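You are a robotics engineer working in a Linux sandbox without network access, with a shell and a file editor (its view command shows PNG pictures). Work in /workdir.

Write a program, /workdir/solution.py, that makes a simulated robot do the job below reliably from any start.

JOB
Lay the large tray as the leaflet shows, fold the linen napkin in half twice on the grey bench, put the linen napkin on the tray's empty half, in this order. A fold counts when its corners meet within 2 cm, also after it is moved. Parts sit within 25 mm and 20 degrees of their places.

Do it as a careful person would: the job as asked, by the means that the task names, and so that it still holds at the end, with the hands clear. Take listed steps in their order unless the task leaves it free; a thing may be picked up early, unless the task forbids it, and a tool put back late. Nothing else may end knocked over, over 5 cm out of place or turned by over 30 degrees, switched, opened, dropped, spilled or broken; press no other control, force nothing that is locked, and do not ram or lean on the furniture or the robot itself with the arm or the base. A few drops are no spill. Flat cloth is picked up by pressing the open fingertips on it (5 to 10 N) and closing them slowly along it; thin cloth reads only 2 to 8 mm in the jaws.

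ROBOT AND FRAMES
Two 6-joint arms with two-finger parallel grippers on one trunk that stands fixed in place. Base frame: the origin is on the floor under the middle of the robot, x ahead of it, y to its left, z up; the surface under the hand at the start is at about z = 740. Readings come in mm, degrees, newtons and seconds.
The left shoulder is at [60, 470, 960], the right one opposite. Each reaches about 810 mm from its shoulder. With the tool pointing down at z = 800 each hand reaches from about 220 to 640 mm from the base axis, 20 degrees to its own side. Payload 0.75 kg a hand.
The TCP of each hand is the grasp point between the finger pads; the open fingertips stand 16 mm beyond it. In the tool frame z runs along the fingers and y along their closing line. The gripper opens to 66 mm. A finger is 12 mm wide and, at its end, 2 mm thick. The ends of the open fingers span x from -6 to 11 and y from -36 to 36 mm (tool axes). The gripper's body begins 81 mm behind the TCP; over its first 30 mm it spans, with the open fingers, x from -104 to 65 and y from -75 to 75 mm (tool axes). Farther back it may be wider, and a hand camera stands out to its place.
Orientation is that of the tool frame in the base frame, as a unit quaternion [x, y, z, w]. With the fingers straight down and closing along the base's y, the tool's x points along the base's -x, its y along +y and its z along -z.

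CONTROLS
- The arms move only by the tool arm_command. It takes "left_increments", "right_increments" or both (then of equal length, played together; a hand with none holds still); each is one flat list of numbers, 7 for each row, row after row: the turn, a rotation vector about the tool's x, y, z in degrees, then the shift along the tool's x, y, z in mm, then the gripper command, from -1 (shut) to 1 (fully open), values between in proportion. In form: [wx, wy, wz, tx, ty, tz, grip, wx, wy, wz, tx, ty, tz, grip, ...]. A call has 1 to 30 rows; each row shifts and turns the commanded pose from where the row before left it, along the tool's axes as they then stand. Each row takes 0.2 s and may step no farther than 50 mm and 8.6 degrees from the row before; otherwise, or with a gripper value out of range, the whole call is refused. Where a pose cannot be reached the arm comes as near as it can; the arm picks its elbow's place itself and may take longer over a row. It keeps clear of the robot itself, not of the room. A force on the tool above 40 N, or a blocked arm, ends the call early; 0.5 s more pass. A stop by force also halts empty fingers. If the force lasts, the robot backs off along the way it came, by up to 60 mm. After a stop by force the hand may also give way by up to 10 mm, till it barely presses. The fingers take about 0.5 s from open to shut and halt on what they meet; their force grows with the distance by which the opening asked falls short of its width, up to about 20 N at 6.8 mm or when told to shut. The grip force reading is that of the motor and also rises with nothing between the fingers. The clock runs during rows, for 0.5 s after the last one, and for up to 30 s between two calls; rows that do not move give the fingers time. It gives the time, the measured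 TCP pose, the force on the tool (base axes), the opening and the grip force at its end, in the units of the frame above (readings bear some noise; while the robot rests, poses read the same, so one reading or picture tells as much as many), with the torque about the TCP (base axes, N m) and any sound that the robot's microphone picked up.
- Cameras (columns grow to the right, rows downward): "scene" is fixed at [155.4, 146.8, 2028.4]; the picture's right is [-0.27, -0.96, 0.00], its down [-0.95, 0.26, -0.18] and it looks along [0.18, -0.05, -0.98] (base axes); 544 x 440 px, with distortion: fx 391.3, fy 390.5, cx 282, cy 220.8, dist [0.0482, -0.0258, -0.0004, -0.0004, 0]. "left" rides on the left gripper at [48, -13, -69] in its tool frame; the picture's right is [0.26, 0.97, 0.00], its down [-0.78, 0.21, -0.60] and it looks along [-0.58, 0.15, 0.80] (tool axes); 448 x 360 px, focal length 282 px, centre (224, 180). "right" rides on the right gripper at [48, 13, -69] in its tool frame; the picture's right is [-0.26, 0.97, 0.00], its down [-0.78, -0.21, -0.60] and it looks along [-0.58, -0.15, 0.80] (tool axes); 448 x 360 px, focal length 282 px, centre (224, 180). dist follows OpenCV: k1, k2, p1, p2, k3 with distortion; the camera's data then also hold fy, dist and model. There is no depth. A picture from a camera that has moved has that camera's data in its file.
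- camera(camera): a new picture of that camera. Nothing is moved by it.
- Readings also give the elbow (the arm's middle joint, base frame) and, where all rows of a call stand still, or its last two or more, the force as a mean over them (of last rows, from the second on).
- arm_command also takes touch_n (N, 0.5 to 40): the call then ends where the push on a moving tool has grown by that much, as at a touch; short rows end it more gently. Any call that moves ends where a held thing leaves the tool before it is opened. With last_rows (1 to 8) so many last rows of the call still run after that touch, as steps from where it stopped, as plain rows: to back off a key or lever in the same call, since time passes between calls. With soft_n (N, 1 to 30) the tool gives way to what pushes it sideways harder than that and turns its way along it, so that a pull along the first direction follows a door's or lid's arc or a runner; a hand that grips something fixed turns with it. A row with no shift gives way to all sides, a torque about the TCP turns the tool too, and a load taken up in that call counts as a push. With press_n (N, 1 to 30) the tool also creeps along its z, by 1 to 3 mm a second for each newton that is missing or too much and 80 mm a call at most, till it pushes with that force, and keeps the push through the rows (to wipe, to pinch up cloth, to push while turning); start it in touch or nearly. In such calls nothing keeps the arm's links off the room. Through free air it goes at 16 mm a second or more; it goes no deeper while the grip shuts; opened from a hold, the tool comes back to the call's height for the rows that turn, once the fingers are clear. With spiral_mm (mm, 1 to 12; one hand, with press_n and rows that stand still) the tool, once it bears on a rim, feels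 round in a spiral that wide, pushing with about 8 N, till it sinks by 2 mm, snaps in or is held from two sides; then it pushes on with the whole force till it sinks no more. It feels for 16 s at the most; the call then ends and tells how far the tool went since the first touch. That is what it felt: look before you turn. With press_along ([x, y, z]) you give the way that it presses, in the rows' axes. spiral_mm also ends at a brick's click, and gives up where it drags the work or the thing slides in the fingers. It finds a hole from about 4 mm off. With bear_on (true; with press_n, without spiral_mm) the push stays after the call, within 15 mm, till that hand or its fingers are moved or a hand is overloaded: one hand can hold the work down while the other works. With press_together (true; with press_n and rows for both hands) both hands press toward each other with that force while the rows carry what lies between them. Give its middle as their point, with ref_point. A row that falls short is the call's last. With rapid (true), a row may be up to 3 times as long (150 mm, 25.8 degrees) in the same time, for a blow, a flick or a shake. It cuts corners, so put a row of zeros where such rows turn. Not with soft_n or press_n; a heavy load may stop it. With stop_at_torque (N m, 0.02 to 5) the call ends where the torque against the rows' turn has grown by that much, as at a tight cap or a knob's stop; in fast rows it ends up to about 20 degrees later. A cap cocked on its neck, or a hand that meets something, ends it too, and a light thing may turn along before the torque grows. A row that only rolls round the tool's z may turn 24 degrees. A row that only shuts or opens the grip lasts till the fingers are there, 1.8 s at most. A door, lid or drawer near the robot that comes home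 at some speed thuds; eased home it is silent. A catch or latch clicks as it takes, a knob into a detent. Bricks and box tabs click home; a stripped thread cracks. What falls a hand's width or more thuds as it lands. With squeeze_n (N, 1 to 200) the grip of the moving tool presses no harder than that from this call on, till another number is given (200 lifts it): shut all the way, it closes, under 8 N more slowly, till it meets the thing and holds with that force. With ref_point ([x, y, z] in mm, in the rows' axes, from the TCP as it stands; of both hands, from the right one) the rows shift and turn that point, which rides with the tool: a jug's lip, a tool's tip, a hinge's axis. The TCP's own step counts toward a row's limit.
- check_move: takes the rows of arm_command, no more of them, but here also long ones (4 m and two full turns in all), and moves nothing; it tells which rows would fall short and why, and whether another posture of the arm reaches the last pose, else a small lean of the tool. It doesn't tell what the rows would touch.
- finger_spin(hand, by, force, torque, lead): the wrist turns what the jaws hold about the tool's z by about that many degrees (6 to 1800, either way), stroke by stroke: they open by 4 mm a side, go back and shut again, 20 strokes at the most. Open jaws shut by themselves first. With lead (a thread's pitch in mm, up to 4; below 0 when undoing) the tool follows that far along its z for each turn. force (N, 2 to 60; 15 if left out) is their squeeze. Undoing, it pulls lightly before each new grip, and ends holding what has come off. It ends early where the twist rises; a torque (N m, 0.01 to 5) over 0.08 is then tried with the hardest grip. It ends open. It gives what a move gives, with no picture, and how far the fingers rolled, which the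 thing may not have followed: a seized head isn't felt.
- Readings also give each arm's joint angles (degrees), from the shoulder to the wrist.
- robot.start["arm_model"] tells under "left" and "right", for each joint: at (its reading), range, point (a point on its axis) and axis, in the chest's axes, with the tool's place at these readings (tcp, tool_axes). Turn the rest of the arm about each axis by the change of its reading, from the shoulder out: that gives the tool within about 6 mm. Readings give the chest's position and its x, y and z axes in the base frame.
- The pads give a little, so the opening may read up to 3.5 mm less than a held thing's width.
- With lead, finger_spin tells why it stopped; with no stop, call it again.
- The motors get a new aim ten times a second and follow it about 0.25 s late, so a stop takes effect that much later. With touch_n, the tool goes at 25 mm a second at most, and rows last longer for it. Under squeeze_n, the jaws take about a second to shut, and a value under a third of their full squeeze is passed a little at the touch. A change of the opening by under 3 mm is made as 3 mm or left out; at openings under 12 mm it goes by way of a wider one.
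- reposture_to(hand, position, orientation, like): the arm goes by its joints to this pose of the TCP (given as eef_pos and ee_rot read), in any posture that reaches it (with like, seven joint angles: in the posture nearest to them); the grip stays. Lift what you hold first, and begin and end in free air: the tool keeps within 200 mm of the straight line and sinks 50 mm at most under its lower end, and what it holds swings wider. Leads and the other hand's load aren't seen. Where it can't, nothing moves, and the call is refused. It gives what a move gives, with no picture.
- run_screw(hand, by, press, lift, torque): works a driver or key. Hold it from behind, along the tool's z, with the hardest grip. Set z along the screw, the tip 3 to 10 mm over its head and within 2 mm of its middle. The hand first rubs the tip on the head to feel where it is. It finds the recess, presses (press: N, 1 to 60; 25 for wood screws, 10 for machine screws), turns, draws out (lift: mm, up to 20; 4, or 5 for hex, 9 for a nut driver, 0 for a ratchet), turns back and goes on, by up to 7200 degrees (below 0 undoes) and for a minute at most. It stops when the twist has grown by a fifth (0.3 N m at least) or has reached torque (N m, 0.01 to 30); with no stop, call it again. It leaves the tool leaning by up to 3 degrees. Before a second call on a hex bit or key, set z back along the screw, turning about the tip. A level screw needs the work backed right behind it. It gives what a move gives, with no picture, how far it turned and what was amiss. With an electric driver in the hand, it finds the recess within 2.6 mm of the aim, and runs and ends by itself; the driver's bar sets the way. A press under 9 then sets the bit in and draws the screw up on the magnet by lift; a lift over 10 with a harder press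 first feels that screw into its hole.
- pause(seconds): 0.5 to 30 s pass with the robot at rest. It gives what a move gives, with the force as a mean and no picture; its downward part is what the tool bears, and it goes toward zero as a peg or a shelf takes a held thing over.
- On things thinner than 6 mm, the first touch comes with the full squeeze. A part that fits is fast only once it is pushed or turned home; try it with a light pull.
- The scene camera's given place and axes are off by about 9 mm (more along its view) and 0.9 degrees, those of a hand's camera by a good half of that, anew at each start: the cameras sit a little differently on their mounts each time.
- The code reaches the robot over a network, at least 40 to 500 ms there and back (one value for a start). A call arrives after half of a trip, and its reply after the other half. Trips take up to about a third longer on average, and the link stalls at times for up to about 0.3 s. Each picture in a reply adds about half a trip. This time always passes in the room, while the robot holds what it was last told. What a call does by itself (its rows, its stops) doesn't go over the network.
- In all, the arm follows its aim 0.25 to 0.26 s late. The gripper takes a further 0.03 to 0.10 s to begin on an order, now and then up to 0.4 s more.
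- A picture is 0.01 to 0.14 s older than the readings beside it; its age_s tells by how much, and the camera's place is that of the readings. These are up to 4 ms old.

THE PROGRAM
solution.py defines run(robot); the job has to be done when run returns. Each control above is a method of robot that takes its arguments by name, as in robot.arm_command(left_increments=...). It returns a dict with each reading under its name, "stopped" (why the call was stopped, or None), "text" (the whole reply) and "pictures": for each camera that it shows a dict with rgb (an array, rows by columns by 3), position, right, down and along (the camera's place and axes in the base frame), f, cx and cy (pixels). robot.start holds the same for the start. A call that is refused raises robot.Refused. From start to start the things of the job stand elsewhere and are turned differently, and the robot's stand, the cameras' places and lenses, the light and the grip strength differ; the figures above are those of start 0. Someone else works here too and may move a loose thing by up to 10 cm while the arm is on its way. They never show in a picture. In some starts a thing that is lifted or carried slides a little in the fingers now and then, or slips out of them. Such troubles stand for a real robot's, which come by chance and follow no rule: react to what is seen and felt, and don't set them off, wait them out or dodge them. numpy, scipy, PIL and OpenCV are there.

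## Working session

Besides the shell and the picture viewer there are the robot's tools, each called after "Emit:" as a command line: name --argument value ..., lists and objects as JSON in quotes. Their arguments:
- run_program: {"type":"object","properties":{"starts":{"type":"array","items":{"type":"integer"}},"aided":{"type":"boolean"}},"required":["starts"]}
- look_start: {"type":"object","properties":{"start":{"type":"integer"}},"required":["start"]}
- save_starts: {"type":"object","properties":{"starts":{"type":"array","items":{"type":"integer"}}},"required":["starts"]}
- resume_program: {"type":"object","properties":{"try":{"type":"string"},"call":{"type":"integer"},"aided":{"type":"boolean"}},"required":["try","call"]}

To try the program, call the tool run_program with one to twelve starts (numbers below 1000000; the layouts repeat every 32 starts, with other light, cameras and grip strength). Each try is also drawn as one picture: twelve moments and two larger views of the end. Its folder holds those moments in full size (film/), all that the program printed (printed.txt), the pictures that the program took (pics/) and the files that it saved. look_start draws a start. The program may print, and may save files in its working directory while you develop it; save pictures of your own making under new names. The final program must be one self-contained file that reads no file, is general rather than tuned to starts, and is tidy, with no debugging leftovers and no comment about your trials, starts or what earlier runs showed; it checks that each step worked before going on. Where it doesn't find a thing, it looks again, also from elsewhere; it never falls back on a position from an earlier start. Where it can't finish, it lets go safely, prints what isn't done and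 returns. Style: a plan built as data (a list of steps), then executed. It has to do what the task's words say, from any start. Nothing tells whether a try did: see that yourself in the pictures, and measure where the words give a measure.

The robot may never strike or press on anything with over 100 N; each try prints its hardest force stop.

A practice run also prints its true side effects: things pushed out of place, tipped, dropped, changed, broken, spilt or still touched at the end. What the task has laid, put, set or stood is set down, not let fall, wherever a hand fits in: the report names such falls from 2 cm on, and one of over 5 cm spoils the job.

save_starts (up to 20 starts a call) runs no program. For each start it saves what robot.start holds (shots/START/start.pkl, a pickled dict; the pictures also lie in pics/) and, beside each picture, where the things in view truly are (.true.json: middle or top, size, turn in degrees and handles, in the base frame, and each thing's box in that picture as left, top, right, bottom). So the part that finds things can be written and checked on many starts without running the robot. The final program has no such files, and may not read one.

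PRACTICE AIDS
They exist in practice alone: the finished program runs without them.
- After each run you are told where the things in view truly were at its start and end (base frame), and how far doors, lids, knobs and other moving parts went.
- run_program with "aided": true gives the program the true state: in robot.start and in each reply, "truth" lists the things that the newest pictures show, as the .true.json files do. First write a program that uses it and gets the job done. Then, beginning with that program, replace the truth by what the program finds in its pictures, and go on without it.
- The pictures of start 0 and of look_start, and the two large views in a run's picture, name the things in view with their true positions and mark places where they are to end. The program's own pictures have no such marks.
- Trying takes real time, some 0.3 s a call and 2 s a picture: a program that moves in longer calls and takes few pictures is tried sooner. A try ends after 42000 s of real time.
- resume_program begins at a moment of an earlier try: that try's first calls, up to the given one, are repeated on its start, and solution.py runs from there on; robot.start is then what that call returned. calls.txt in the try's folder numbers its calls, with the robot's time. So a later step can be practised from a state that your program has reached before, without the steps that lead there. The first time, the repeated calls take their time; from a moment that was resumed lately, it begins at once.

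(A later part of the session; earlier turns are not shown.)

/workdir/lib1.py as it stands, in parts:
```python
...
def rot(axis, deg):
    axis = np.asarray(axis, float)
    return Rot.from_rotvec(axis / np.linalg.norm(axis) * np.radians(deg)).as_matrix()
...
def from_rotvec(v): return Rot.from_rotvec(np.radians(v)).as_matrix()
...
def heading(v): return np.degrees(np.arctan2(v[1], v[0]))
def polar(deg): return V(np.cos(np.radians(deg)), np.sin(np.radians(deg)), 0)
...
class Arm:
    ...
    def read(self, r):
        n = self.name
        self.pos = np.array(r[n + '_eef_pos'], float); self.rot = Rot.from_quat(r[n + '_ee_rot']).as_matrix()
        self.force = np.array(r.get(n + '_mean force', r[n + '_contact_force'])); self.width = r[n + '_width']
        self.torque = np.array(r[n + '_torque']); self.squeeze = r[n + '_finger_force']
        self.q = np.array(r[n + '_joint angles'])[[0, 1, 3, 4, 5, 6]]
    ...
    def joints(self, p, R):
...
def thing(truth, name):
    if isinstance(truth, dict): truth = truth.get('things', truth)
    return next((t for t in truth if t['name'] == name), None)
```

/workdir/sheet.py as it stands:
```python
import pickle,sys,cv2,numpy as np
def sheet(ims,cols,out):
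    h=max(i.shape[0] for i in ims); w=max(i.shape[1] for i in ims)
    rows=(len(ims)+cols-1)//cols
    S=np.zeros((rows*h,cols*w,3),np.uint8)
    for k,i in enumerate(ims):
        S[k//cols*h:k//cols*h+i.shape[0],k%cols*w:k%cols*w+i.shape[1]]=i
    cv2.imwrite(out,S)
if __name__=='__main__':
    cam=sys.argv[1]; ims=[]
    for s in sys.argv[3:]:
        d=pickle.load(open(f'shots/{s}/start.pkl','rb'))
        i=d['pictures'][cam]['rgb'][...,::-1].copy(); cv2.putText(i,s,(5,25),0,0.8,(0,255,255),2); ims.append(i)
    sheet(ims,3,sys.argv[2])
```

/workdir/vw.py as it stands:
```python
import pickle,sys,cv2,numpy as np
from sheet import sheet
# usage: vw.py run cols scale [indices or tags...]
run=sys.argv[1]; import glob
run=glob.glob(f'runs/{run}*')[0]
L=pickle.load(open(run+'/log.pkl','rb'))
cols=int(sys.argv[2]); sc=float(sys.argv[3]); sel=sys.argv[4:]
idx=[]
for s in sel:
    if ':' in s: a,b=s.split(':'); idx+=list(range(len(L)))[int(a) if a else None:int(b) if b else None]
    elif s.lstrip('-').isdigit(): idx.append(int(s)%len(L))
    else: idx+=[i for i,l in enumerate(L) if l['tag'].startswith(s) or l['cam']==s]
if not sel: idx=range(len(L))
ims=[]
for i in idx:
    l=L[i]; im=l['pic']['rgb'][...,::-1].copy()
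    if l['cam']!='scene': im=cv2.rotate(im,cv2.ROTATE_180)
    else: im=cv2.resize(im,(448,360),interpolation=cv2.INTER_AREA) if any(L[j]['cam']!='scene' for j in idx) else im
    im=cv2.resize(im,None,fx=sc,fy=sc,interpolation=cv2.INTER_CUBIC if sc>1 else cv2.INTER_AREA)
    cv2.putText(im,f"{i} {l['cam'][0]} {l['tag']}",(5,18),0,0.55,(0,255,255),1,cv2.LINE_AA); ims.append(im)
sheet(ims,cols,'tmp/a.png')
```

View /workdir/tmp/a.png

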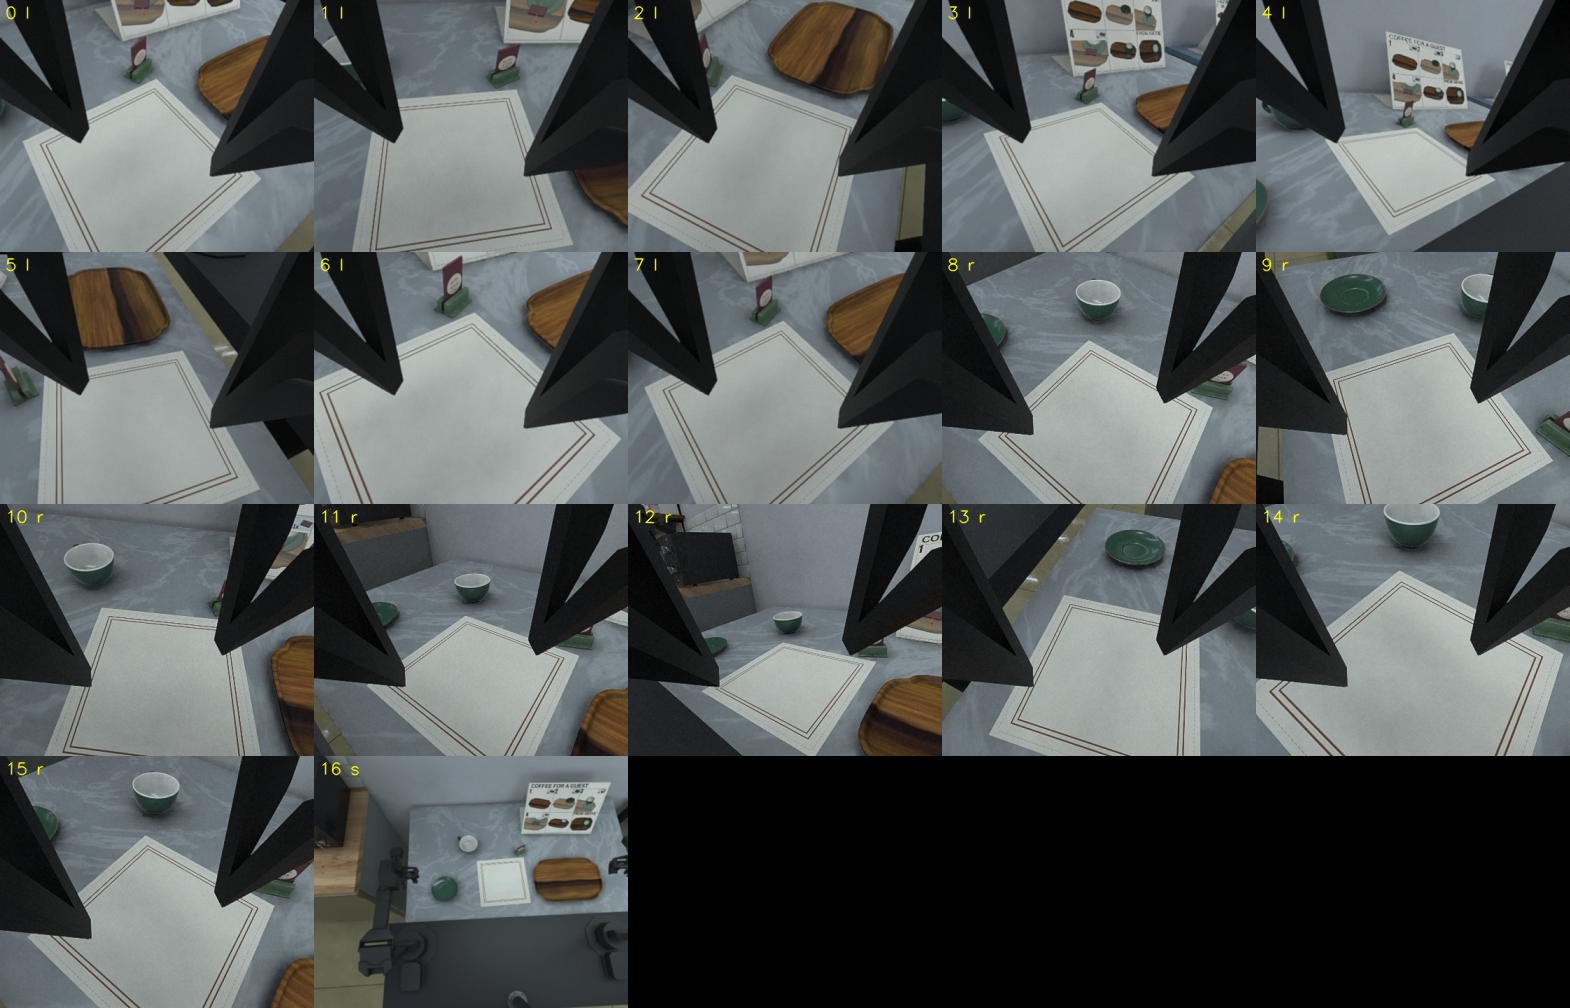

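```bash
cd /workdir; cat > cam.py <<'E'
from scipy.optimize import least_squares
from scipy import ndimage
class View:
    def __init__(self, pic):
        self.rgb = np.asarray(pic['rgb'])
        self.c = np.array(pic['position'], float)
        A = np.column_stack([pic['right'], pic['down'], pic['along']]); u, _, vt = np.linalg.svd(A); self.A = u @ vt
        self.K = np.array([[pic['f'], 0, pic['cx']], [0, pic.get('fy', pic['f']), pic['cy']], [0, 0, 1.]])
        self.dist = np.array(pic.get('dist', np.zeros(5)), float)
    def project(self, P):
        q = (np.asarray(P, float) - self.c) @ self.A
        x, y = q[..., 0] / q[..., 2], q[..., 1] / q[..., 2]
        k1, k2, p1, p2, k3 = self.dist; r = np.minimum(x * x + y * y, 1.5)
        s = 1 + r * (k1 + r * (k2 + r * k3))
        u = x * s + 2 * p1 * x * y + p2 * (r + 2 * x * x); v = y * s + p1 * (r + 2 * y * y) + 2 * p2 * x * y
        return np.stack([u * self.K[0, 0] + self.K[0, 2] - .5, v * self.K[1, 1] + self.K[1, 2] - .5], -1)
    def rays(self, px):
        px = np.asarray(px, float)
        n = cv2.undistortPoints((px + .5).reshape(-1, 1, 2), self.K, self.dist).reshape(px.shape)
        return np.concatenate([n, np.ones(px.shape[:-1] + (1,))], -1) @ self.A.T
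    def onto(self, px, z):
        d = self.rays(px)
        return self.c + d * ((z - self.c[2]) / d[..., 2])[..., None]
    def moved(self, x, about=None):
        import copy
        v = copy.copy(self); R = from_rotvec(x[3:6]); v.A = R @ self.A
        v.c = self.c + x[:3] if about is None else about + R @ (self.c - about) + x[:3]
        return v
    def sample(self, px, img=None):
        img = self.rgb if img is None else img
        px = np.asarray(px, np.float32)
        out = cv2.remap(img.astype(np.float32), px[..., 0].reshape(len(px), -1), px[..., 1].reshape(len(px), -1), cv2.INTER_LINEAR, borderValue=np.nan if img.ndim == 2 else (np.nan,) * 3)
        return out.reshape(px.shape[:-1] + img.shape[2:])
E
cat > an1.py <<'E'
exec(open('lib1.py').read()); exec(open('cam.py').read())
import sys,glob
def fit(v, corners):
    g=v.rgb.astype(np.float32).mean(2)
    cen=v.project(corners.mean(0)).astype(int)
    white=np.median(g[cen[1]-8:cen[1]+8,cen[0]-8:cen[0]+8])
    x=np.zeros(6)
    t=np.linspace(.03,.97,40)[:,None]
    P=np.concatenate([corners[i]*(1-t)+corners[(i+1)%4]*t for i in range(4)])
    T=np.concatenate([np.tile(corners[(i+1)%4]-corners[i],(40,1)) for i in range(4)])/280
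    m=(cv2.GaussianBlur(g,(0,0),1)>white*.85).astype(np.uint8); m=cv2.morphologyEx(m,cv2.MORPH_OPEN,np.ones((3,3)));m=cv2.morphologyEx(m,cv2.MORPH_CLOSE,np.ones((7,7)))
    n,l=cv2.connectedComponents(m); m=(l==l[cen[1],cen[0]]).astype(np.float32); m=ndimage.binary_fill_holes(m).astype(np.float32)
    for rng,img in ((45,m),(25,m),(10,m),(3,g),(2,g)):
        w=v.moved(x); p=w.project(P); d=w.project(P+T)-p; d/=np.linalg.norm(d,axis=1)[:,None]; nr=np.stack([d[:,1],-d[:,0]],1)
        if np.mean(((p-w.project(corners.mean(0)))*nr).sum(1))<0: nr=-nr
        s=np.arange(-rng-1,rng+1.01,.25)
        prof=v.sample(p[:,None]+s[None,:,None]*nr[:,None],cv2.GaussianBlur(img,(0,0),.7))
        gr=np.nan_to_num(prof[:,:-4]-prof[:,4:]); k=gr.argmax(1); off=s[2:-2][k]
        e=p+off[:,None]*nr
        out=v.sample(e+3*nr,g)
        ok=(gr.max(1)>(.1 if img is m else 6))&(out>white*.35)
        f=lambda x: np.r_[((v.moved(x).project(P[ok])-e[ok])*nr[ok]).sum(1), x[:3]/50,x[3:]/20]
        x=least_squares(f,x,loss='soft_l1',f_scale=.5).x
    return x,np.abs(f(x)).mean(),ok.reshape(4,-1).sum(1)
if __name__=='__main__':
  for run in sorted(glob.glob('runs/004*')):
    L=pickle.load(open(run+'/log.pkl','rb')); print(run)
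    s=run.split('start')[1]
    corners=np.array(thing(pickle.load(open(run+'/log.pkl','rb'))[-1]['truth'],'linen napkin')['corners'])+[0,0,.5]
    for l in L:
        v=View(l['pic']); x,r,n=fit(v,corners)
        if l['cam']=='scene': print('scene',x,round(r,2),n); continue
        a=l['arms'][l['cam']]; R=from_rotvec(x[3:]); tcp=v.c+x[:3]+R@(a['pos']-v.c)-a['pos']
        print(l['cam'][0],'q',a['q'].round(0),'dcam',x[:3],'dtcp',tcp,'rot(tool)',a['rot'].T@x[3:],round(r,2),n.min())
E
python3 an1.py
```

```text
runs/004_start0
l q [61. 44. 42. -1. 96.  5.] dcam [4.3 3.6 3.1] dtcp [2.1 3.5 2. ] rot(tool) [0.5 1.2 1.6] 0.12 20
l q [ 57.  42.  48.  -1.  93. -30.] dcam [3.8 3.4 2.6] dtcp [1.  3.9 1.7] rot(tool) [1.2 0.8 1.5] 0.16 16
l q [ 64.   9. 103.  -4.  50.  10.] dcam [3.7 3.6 1.2] dtcp [ 2.   3.3 -0. ] rot(tool) [0.3 1.1 1.5] 0.09 21
l q [ 74. -17. 138. -22.  29.  33.] dcam [ 5.1  3.1 -0.8] dtcp [ 4.2  2.7 -1.7] rot(tool) [-0.2  0.8  1.4] 0.13 29
l q [ 51.  48.  32.  -1. 100. -76.] dcam [3.3 2.8 1.4] dtcp [0.5 4.5 1.1] rot(tool) [ 1.6 -0.   1.5] 0.13 18
l q [60. 56. 34. -1. 92.  3.] dcam [3.1 3.5 2.8] dtcp [1.1 3.3 1.8] rot(tool) [0.5 1.1 1.5] 0.12 11
l q [61. 47. 40. -1. 96.  4.] dcam [4.  3.5 3.2] dtcp [1.8 3.5 2.1] rot(tool) [0.5 1.2 1.6] 0.12 17
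r q [56. 22. 76. -1. 82.  6.] dcam [-2.8  6.1 -5.8] dtcp [-2.1  4.7 -5.9] rot(tool) [-0.7  0.   2.8] 0.14 17
r q [ 51.  22.  80.  -1.  80. -30.] dcam [-4.6  4.5 -5.4] dtcp [-3.1  3.8 -5.4] rot(tool) [-0.6 -0.1  2.8] 0.14 15
r q [60. 30. 64. -1. 86. 39.] dcam [-77.4  30.2 -24.8] dtcp [-67.3  21.9 -16.6] rot(tool) [ 5.1 -7.3  6.3] 0.43 2
r q [ 61.  -6. 120.  -6.  48.  14.] dcam [-2.1  8.  -3.8] dtcp [-1.2  6.3 -4.2] rot(tool) [-0.6  0.1  3.1] 0.15 25
r q [ 78. -35. 150. -27.  37.  45.] dcam [-1.2  8.3 -2.4] dtcp [-0.3  6.9 -3.1] rot(tool) [-0.8  0.2  3.1] 0.15 40
r q [ 60.  52.  24.  -1. 104.  79.] dcam [ 3.   4.1 -4.6] dtcp [ 1.4  3.2 -5.1] rot(tool) [-0.7  0.5  2.7] 0.12 19
r q [ 45.  26.  72.  -0.  83. -76.] dcam [-6.7  0.9 -5.5] dtcp [-4.7  1.6 -5.5] rot(tool) [-0.3 -0.1  2.8] 0.18 1
r q [54. 32. 75. -1. 73.  3.] dcam [-3.5  6.9 -5.3] dtcp [-2.6  5.3 -5.4] rot(tool) [-0.6  0.   2.9] 0.13 6
r q [56. 24. 76. -1. 82.  5.] dcam [-3.1  5.9 -5.7] dtcp [-2.3  4.5 -5.8] rot(tool) [-0.7 -0.   2.8] 0.12 19
scene [ 4.   4.1 13.1 -0.  -0.7  0.2] 0.18 [40 40 40 40]
runs/004_start2
l q [52. 30. 66. -1. 85.  6.] dcam [ 0.3 -0.5 -2.2] dtcp [ 2.5  2.3 -1.7] rot(tool) [-1.2 -0.1 -2.4] 0.14 18
l q [55. 39. 49. -1. 92. 38.] dcam [ 0.  -0.6 -2.8] dtcp [ 1.4  2.2 -1.8] rot(tool) [-0.8 -0.9 -2.6] 0.16 0
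l q [ 47.  29.  69.  -1.  84. -30.] dcam [ 0.  -1.  -1.8] dtcp [ 3.1  1.4 -2.1] rot(tool) [-1.2  0.8 -2.4] 0.14 14
l q [ 56.   1. 113.  -5.  49.  11.] dcam [ 0.8  0.1 -2.6] dtcp [ 2.2  1.6 -2.3] rot(tool) [-0.7 -0.2 -1.5] 0.15 27
l q [ 69. -27. 146. -25.  33.  40.] dcam [ 2.1 -0.7 -2.8] dtcp [ 2.9 -0.  -2.3] rot(tool) [ 0.1 -0.5 -1.2] 0.15 37
l q [ 41.  33.  60.  -1.  88. -76.] dcam [ 0.7 -2.2 -0.5] dtcp [ 3.9 -0.8 -1.9] rot(tool) [-0.1  1.7 -2.5] 0.18 9
l q [50. 41. 62. -1. 79.  3.] dcam [-0.5 -0.5 -2.1] dtcp [ 1.7  2.1 -1.6] rot(tool) [-1.3 -0.1 -2.3] 0.13 3
l q [52. 33. 64. -1. 86.  5.] dcam [ 0.1 -0.4 -2.4] dtcp [ 2.4  2.3 -1.9] rot(tool) [-1.2 -0.1 -2.4] 0.13 19
r q [ 53.  53.  23.  -1. 105. -30.] dcam [-2.4  1.6 -3.3] dtcp [-3.1 -0.7 -4.9] rot(tool) [-0.2  2.  -0.2] 0.12 14
r q [60. 14. 96. -4. 52.  9.] dcam [ 0.9  3.5 -3.2] dtcp [ 0.3  2.  -5. ] rot(tool) [ 0.7  1.8 -0.6] 0.15 25
r q [ 68. -11. 134. -21.  27.  31.] dcam [ 2.4  2.8 -2.8] dtcp [ 2.2  1.8 -4.7] rot(tool) [ 1.   1.6 -1. ] 0.15 28
scene [-0.6 11.1  4.3  0.7 -0.4 -0.1] 0.18 [40 40 40 40]
runs/004_start5
l q [59. 32. 63. -1. 87.  6.] dcam [-6.3 -1.8  5.1] dtcp [-8.4 -2.2  4.2] rot(tool) [ 4.3 -0.  -4.1] 0.11 23
l q [62. 42. 45. -1. 94. 38.] dcam [-3.1 -4.   5.9] dtcp [-6.5 -4.   3.6] rot(tool) [ 3.5  1.9 -3.6] 0.21 5
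l q [ 54.  31.  66.  -1.  85. -30.] dcam [-7.3  3.   3.2] dtcp [-8.2  0.9  4.3] rot(tool) [ 3.9 -2.4 -4.1] 0.15 15
l q [ 63.   2. 112.  -5.  49.  11.] dcam [-8. -3.  4.] dtcp [-7.4 -1.   2.8] rot(tool) [ 2.9  0.1 -6.3] 0.15 29
l q [ 74. -25. 145. -25.  31.  38.] dcam [-9.3 -2.8  1.7] dtcp [-6.9  1.  -0.3] rot(tool) [ 1.3  0.7 -6.9] 0.16 31
l q [ 48.  34.  57.  -1.  89. -76.] dcam [-4.1  9.3  0. ] dtcp [-5.1  4.9  3.4] rot(tool) [ 1.4 -4.3 -3.8] 0.16 7
l q [57. 42. 60. -1. 79.  3.] dcam [-5.5 -0.8  4.6] dtcp [-7.2 -1.2  3.9] rot(tool) [ 4.3 -0.3 -4.5] 0.13 7
l q [59. 34. 62. -1. 87.  5.] dcam [-6.  -1.5  5.1] dtcp [-8.  -2.   4.3] rot(tool) [ 4.4 -0.1 -4. ] 0.12 24
r q [59. 31. 60. -0. 88.  5.] dcam [1.  0.5 4.7] dtcp [ 2.2 -2.1  4.3] rot(tool) [1.4 0.9 1. ] 0.1 20
r q [ 54.  30.  66.  -0.  85. -30.] dcam [0.8 0.1 5. ] dtcp [ 2.3 -2.   4.1] rot(tool) [0.8 1.3 1. ] 0.14 14
r q [62. 40. 46. -0. 94. 38.] dcam [-78.2  29.4 -20.6] dtcp [-66.5  19.1 -10.9] rot(tool) [ 8.5 -7.3  5. ] 0.51 11
r q [ 63.   1. 112.  -5.  49.  11.] dcam [-53.6   1.7 -16.1] dtcp [-47.3  -0.7 -11.2] rot(tool) [ 6.2 -2.5 -0.9] 0.54 25
r q [ 75. -27. 145. -24.  32.  38.] dcam [ 1.8 -0.8  2.8] dtcp [ 2.9 -2.1  2.6] rot(tool) [1.1 0.3 0.3] 0.14 35
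r q [ 48.  34.  58.  -0.  89. -76.] dcam [ 0.6 -0.6  5.5] dtcp [ 2.  -1.9  4.4] rot(tool) [-0.3  1.3  1. ] 0.16 11
r q [57. 41. 59. -0. 80.  3.] dcam [0.9 0.6 4.6] dtcp [ 2.  -1.8  4.2] rot(tool) [1.3 0.9 0.8] 0.15 8
r q [59. 33. 61. -0. 87.  5.] dcam [0.4 0.7 4.5] dtcp [ 1.7 -1.9  4.2] rot(tool) [1.5 0.8 1. ] 0.13 21
scene [ 7.3 -9.8 -5.1  0.1  0.1 -0.1] 0.19 [40 40 40 40]
```

```bash
cd /workdir; sed -i 's/    return x,np.abs(f(x)).mean(),ok.reshape(4,-1).sum(1)/    fit.last=(P[ok],e[ok],nr[ok]); return x,np.abs(f(x)).mean(),ok.reshape(4,-1).sum(1)/' an1.py; cat > an2.py <<'E'
from an1 import *
def fk(arm,q):
    s=1 if arm.name=='right' else -1
    R1=rot(Z,s*q[0]); up=q[1]+arm.bend
    el=arm.shoulder+R1@rot(Y,up)@Z*arm.upper
    Rf=R1@rot(Y,q[1]+q[2]); w=el+Rf@Z*arm.fore
    R=Rf@rot(Z,s*q[3])@rot(Y,q[4])@rot(Z,s*q[5])
    return w+R[:,2]*arm.hand,R,el,w
for run in sorted(glob.glob('runs/004*')):
    L=pickle.load(open(run+'/log.pkl','rb')); s=run.split('start')[1]
    st=pickle.load(open(f'shots/{s}/start.pkl','rb'))
    corners=np.array(thing(L[-1]['truth'],'linen napkin')['corners'])+[0,0,.5]
    for name in('left','right'):
        arm=Arm(name,st); obs=[]
        for l in L:
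            if l['cam']!=name: continue
            v=View(l['pic']); x,r,n=fit(v,corners)
            if r>.3: continue
            a=l['arms'][name]; q=arm.joints(a['pos'],a['rot'])
            obs.append((v,q,a['rot'].T@(v.c-a['pos']),a['rot'].T@v.A,fit.last))
        print(s,name,len(obs),'mount',obs[0][2],obs[-1][2])
        def res(x,mode):
            out=[]
            for v,q,mc,mA,(P,e,nr) in obs:
                p,R,el,w=fk(arm,q); dq=x[:6].copy()
                if mode>=1:
                    h=lambda a,b:(a-b)@polar(heading(w-arm.shoulder))/300
                    dq[1]+=x[12]*h((el+w+p)/3,arm.shoulder); dq[2]+=x[13]*h((w+w+p)/3,el); dq[4]+=x[14]*h(p,w)
                p,R,_,_=fk(arm,q+dq)
                u=v.moved(np.zeros(6)); u.c=p+R@(mc+x[6:9]); u.A=R@from_rotvec(x[9:12])@mA
                out.append(((u.project(P)-e)*nr).sum(1))
            return np.concatenate(out)
        for mode in (0,1):
            r=least_squares(lambda x:np.r_[res(x,mode),x[:6]/3*.3,x[6:9]/3*.3,x[9:12]/.3*.3,x[12:]/2*.3],np.zeros(15),loss='soft_l1',f_scale=.5)
            x=r.x; print('  mode',mode,'rms %.2f'%np.sqrt(np.mean(res(x,mode)**2)),'dq',x[:6],'mount',x[6:9],x[9:12],'sag',x[12:])
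E
python3 an2.py
```

```text
0 left 7 mount [ 47.7 -13.  -69.6] [ 48.  -12.9 -69.2]
  mode 0 rms 0.27 dq [-0.3 -0.5  0.1  0.1  1.2 -1.9] mount [-2.1  0.4  2.1] [0.4 0.2 0. ] sag [0. 0. 0.]
  mode 1 rms 0.24 dq [-0.3 -0.3 -1.1 -0.   1.4 -1.8] mount [-1.4  0.8  2.3] [ 0.5  0.1 -0. ] sag [-0.   1.   0.4]
0 right 8 mount [ 48.   11.7 -69.9] [ 47.7  11.7 -69.7]
  mode 0 rms 0.27 dq [ 0.3 -0.1  0.1  0.1 -0.2  3.2] mount [-2.4  1.6  5.6] [-0.5  0.2 -0.1] sag [0. 0. 0.]
  mode 1 rms 0.24 dq [ 0.2 -0.2  0.6  0.2 -0.3  3. ] mount [-3.1  2.3  5.3] [-0.4  0.3 -0. ] sag [ 0.  -0.3 -0.2]
2 left 8 mount [ 47.9 -12.4 -69.4] [ 47.9 -12.4 -69.6]
  mode 0 rms 0.25 dq [ 0.5 -0.1  0.2 -1.5 -0.3  3. ] mount [-0.2  2.9  1.5] [ 0.3  0.3 -0.1] sag [0. 0. 0.]
  mode 1 rms 0.24 dq [ 0.5  0.   1.5 -1.6 -0.2  3. ] mount [0.1 3.1 1.7] [ 0.3  0.2 -0. ] sag [-0.1 -1.4  0. ]
2 right 3 mount [ 48.   13.8 -69.5] [ 48.1  13.3 -70. ]
  mode 0 rms 0.29 dq [-0.6  0.   0.1 -0.1  0.9 -1.1] mount [-4.4  6.8  4. ] [ 0.3  0.8 -0.1] sag [0. 0. 0.]
  mode 1 rms 0.22 dq [ 0.3  1.6  0.8 -0.6  1.7 -0.1] mount [-1.4  0.4  1.3] [ 0.1  0.2 -0. ] sag [-0.4 -1.9 -0.4]
5 left 8 mount [ 47.6 -12.7 -69.2] [ 48.2 -12.5 -69.4]
  mode 0 rms 0.27 dq [-1.2  0.2 -0.4  3.8  0.4  2.6] mount [ 4.7 -4.2 -2.2] [ 0.6 -0.6  0. ] sag [0. 0. 0.]
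  mode 1 rms 0.23 dq [-1.3 -0.2 -1.7  3.9  0.2  2.5] mount [ 3.8 -5.1 -2.2] [ 0.5 -0.5 -0. ] sag [ 0.1  1.6 -0.3]
5 right 6 mount [ 48.2  13.2 -69.8] [ 48.8  13.1 -69.5]
  mode 0 rms 0.24 dq [ 0.  -0.1 -0.3 -0.9  0.9  1. ] mount [-1.7  0.5 -1.8] [ 0.4  0.4 -0. ] sag [0. 0. 0.]
  mode 1 rms 0.23 dq [ 0.1  0.  -1.  -1.   1.1  1.2] mount [-1.1 -0.2 -1.7] [ 0.3  0.3 -0. ] sag [-0.   0.5  0.3]
```

```bash
cd /workdir
cat > an3.py <<'E'
from an1 import *
for run in sorted(glob.glob('runs/004*')):
    L=pickle.load(open(run+'/log.pkl','rb')); s=run.split('start')[1]
    st=pickle.load(open(f'shots/{s}/start.pkl','rb'))
    if s=='2': continue
    for name in('left','right'):
        arm=Arm(name,st); prev=None
        for l in L:
            if l['cam']!=name: continue
            a=l['arms'][name]; qc=arm.joints(a['p'],a['R'])
            print(s,name[0],a['q'].round(0),'dir',np.sign(np.round(a['q']-prev)) if prev is not None else '', 'cmd-q',qc-a['q']); prev=a['q']
E
python3 an3.py; python3 - <<'E'
import pickle
from lib1 import *
for s in range(16):
    d=pickle.load(open(f'shots/{s}/start.pkl','rb')); p=d['pictures']
    a=Arm('right',d)
    print(s,p['scene']['position'],p['scene']['f'],p['right']['f'],p['left']['f'],a.rot.T@(p['right']['position']-a.pos),d['left_eef_pos'],d['right_eef_pos'])
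E
```

```text
0 l [61. 44. 42. -1. 96.  5.] dir  cmd-q [-0.  -0.2 -1.2  0.8  0.5 -0.2]
0 l [ 57.  42.  48.  -1.  93. -30.] dir [-1. -1.  1.  0. -1. -1.] cmd-q [-0.3 -3.3  0.4  1.  -0.3 -0.3]
0 l [ 64.   9. 103.  -4.  50.  10.] dir [ 1. -1.  1. -1. -1.  1.] cmd-q [ 0.1 -2.3 -0.2  0.9  0.  -0.2]
0 l [ 74. -17. 138. -22.  29.  33.] dir [ 1. -1.  1. -1. -1.  1.] cmd-q [ 0.3 -1.8  0.2  0.8 -0.6 -0.2]
0 l [ 51.  48.  32.  -1. 100. -76.] dir [-1.  1. -1.  1.  1. -1.] cmd-q [-0.4 -0.5 -0.4  0.9  0.  -0. ]
0 l [60. 56. 34. -1. 92.  3.] dir [ 1.  1.  1.  0. -1.  1.] cmd-q [ 0.1 -0.8  0.1  1.  -0.5  0.2]
0 l [61. 47. 40. -1. 96.  4.] dir [ 1. -1.  1.  0.  1.  1.] cmd-q [ 0.1 -3.3  0.3  1.   0.1  0.2]
0 r [56. 22. 76. -1. 82.  6.] dir  cmd-q [-0.2 -0.   0.1  0.6  0.1 -1. ]
0 r [ 51.  22.  80.  -1.  80. -30.] dir [-1. -1.  1.  0. -1. -1.] cmd-q [-0.3 -1.8  0.4  0.6 -0.1 -0.6]
0 r [60. 30. 64. -1. 86. 39.] dir [ 1.  1. -1.  0.  1.  1.] cmd-q [-0.1  0.6 -0.8  0.7  0.4 -0.1]
0 r [ 61.  -6. 120.  -6.  48.  14.] dir [ 1. -1.  1. -1. -1. -1.] cmd-q [-0.6 -1.3  0.3  1.4 -0.1 -1.5]
0 r [ 78. -35. 150. -27.  37.  45.] dir [ 1. -1.  1. -1. -1.  1.] cmd-q [-0.8 -1.   0.3  2.1 -0.2 -2. ]
0 r [ 60.  52.  24.  -1. 104.  79.] dir [-1.  1. -1.  1.  1.  1.] cmd-q [-0.3 -1.4  3.2  0.7 -1.9  0.2]
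0 r [ 45.  26.  72.  -0.  83. -76.] dir [-1. -1.  1.  0. -1. -1.] cmd-q [-0.4 -1.7  0.2  0.5 -0.1 -0.6]
0 r [54. 32. 75. -1. 73.  3.] dir [ 1.  1.  1.  0. -1.  1.] cmd-q [ 0.1  0.3 -0.1  0.6 -0.4  0. ]
0 r [56. 24. 76. -1. 82.  5.] dir [ 1. -1.  1.  0.  1.  1.] cmd-q [-0.2 -1.7  0.2  0.6 -0.  -0.1]
5 l [59. 32. 63. -1. 87.  6.] dir  cmd-q [ 0.  -0.2 -1.1  1.   0.4 -0.6]
5 l [62. 42. 45. -1. 94. 38.] dir [ 1.  1. -1.  0.  1.  1.] cmd-q [ 0.  -0.5 -1.1  1.   0.5  0.2]
5 l [ 54.  31.  66.  -1.  85. -30.] dir [-1. -1.  1.  0. -1. -1.] cmd-q [-0.3 -3.   0.3  1.1 -0.  -0.5]
5 l [ 63.   2. 112.  -5.  49.  11.] dir [ 1. -1.  1. -1. -1.  1.] cmd-q [-0.1 -2.1  0.   1.  -0.1 -0.5]
5 l [ 74. -25. 145. -25.  31.  38.] dir [ 1. -1.  1. -1. -1.  1.] cmd-q [ 0.5 -2.  -0.2  1.6  0.1 -0.6]
5 l [ 48.  34.  57.  -1.  89. -76.] dir [-1.  1. -1.  1.  1. -1.] cmd-q [-0.2 -0.6 -0.3  0.9 -0.2 -0.4]
5 l [57. 42. 60. -1. 79.  3.] dir [ 1.  1.  1.  0. -1.  1.] cmd-q [ 0.1 -0.4 -0.6  1.   0.3  0.2]
5 l [59. 34. 62. -1. 87.  5.] dir [ 1. -1.  1.  0.  1.  1.] cmd-q [-0.1 -2.7 -0.   0.9  0.3  0. ]
5 r [59. 31. 60. -0. 88.  5.] dir  cmd-q [ 0.1 -0.1  1.   0.2 -1.1 -0.1]
5 r [ 54.  30.  66.  -0.  85. -30.] dir [-1. -1.  1.  0. -1. -1.] cmd-q [-0.3 -1.8  0.5  0.5 -0.3 -0.2]
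5 r [62. 40. 46. -0. 94. 38.] dir [ 1.  1. -1.  0.  1.  1.] cmd-q [-0.1  0.8 -1.6  0.5  0.8 -0. ]
5 r [ 63.   1. 112.  -5.  49.  11.] dir [ 1. -1.  1. -1. -1. -1.] cmd-q [-0.3 -0.8  0.1  0.8 -0.2 -0.5]
5 r [ 75. -27. 145. -24.  32.  38.] dir [ 1. -1.  1. -1. -1.  1.] cmd-q [ 0.  -0.5  0.4  0.9 -0.4 -0.4]
5 r [ 48.  34.  58.  -0.  89. -76.] dir [-1.  1. -1.  1.  1. -1.] cmd-q [-0.2  0.3 -0.5  0.2  0.2 -0.4]
5 r [57. 41. 59. -0. 80.  3.] dir [ 1.  1.  1.  0. -1.  1.] cmd-q [ 0.   0.2 -0.3  0.5 -0.2 -0.1]
5 r [59. 33. 61. -0. 87.  5.] dir [ 1. -1.  1.  0.  1.  1.] cmd-q [ 0.2 -2.   0.5  0.5 -0.1  0.1]
0 [ 155.4  146.8 2028.4] 391.3 282.1 282.1 [ 47.   12.1 -69.4] [369.5, 661.1, 1028.9] [404.7, -272.4, 994.9]
1 [  14.9   24.4 1961.4] 394.1 282.1 282.1 [ 46.8  12.9 -69.5] [370.4, 656.9, 984.0] [441.7, -349.5, 1055.4]
2 [ -25.3   60.3 2001.8] 441.4 282.1 282.1 [ 48.5  12.5 -69.5] [330.2, 711.1, 999.9] [321.0, -722.8, 1022.4]
3 [ 174.5  252.7 1830.8] 342.4 282.1 282.1 [ 47.8  12.1 -69.3] [440.7, 404.7, 995.6] [346.6, -71.6, 1000.0]
4 [ 216.2 -384.6 1912.1] 437.6 282.1 282.1 [ 47.4  13.2 -69.4] [353.8, 20.5, 1008.7] [249.5, -777.8, 965.0]
5 [  -0.1  179.4 1980.8] 390.5 282.1 282.1 [ 48.8  12.1 -69.5] [343.0, 700.4, 1064.6] [356.2, -218.7, 971.9]
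6 [ 108.3 -366.9 1982.4] 477.7 282.1 282.1 [ 47.5  12.  -69.4] [383.4, 634.6, 1008.4] [322.5, -266.9, 1066.6]
7 [ 132.  -401.3 1863.3] 402.6 282.1 282.1 [ 47.8  13.2 -69.4] [288.9, 31.5, 1077.8] [352.0, -304.2, 1017.1]
8 [  43.4  -66.1 1837.6] 480.8 282.1 282.1 [ 48.4  13.4 -69.7] [351.7, 43.1, 1021.6] [455.5, -314.8, 1007.5]
9 [ 141.8 -290.6 2017.5] 478.8 282.1 282.1 [ 47.1  12.7 -69.5] [332.3, 708.5, 988.7] [318.5, -722.9, 973.3]
10 [  83.3 -119.3 1903.6] 466.5 282.1 282.1 [ 48.6  13.2 -69.6] [344.1, 83.4, 1008.0] [403.4, -290.3, 1039.2]
11 [  83.5  188.3 1851.8] 432.9 282.1 282.1 [ 47.8  11.9 -69.2] [341.7, 92.0, 975.0] [417.8, -199.4, 972.0]
12 [ 145.2  -53.3 1797.6] 409.4 282.1 282.1 [ 47.8  11.8 -69.6] [349.7, 55.6, 1003.7] [439.0, -333.2, 977.6]
13 [  18.   -78.9 2218.2] 601.9 282.1 282.1 [ 46.4  12.3 -69.4] [347.6, 66.1, 1029.0] [435.6, -372.8, 1041.4]
14 [  98.4 -109.3 1984.9] 543.4 282.1 282.1 [ 47.4  11.7 -69.5] [375.9, 649.0, 1012.1] [345.0, -236.6, 1014.8]
15 [  -77.8 -1062.3  1900.6] 601.9 282.1 282.1 [ 47.5  11.8 -69.7] [330.6, 714.2, 1068.0] [322.4, -720.2, 992.1]
```

```bash
cd /workdir; cat > an4.py <<'E'
from an1 import *
def tri(obs):
    A=np.zeros((3,3));b=np.zeros(3)
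    for v,px in obs:
        d=v.rays(np.array([px],float))[0]; d/=np.linalg.norm(d); M=np.eye(3)-np.outer(d,d); A+=M; b+=M@v.c
    P=np.linalg.solve(A,b); return P,[np.linalg.norm(v.project(P)-px).round(1) for v,px in obs]
def sv(s):
    d=pickle.load(open(f'shots/{s}/start.pkl','rb')); return View(d['pictures']['scene'])
print(tri([(sv(0),(135,335)),(sv(1),(91,268)),(sv(2),(115,272)),(sv(9),(49,139)),(sv(15),(139,81)),(sv(5),(130,293))]))
print(tri([(sv(6),(384,403)),(sv(7),(361,381)),(sv(15),(308,409)),(sv(14),(560,320)),(sv(13),(505,293))][:3]))
from sheet import sheet
ims=[]
for s in (0,3,7,15):
    v=sv(s); xs,ys=np.meshgrid(np.arange(1000,50,-2.5),np.arange(900,-1000,-2.5),indexing='ij')
    o=np.nan_to_num(v.sample(v.project(np.stack([xs,ys,np.full_like(xs,740)],-1)))).astype(np.uint8)
    ims.append(o[...,::-1])
sheet(ims,2,'tmp/a.png')
E
python3 an4.py
```

```text
(array([176.4, 584.8, 853.4]), [np.float64(7.8), np.float64(2.3), np.float64(9.8), np.float64(6.5), np.float64(16.8), np.float64(7.7)])
(array([ 187.1, -597.5,  821.9]), [np.float64(4.8), np.float64(4.2), np.float64(7.7)])
```

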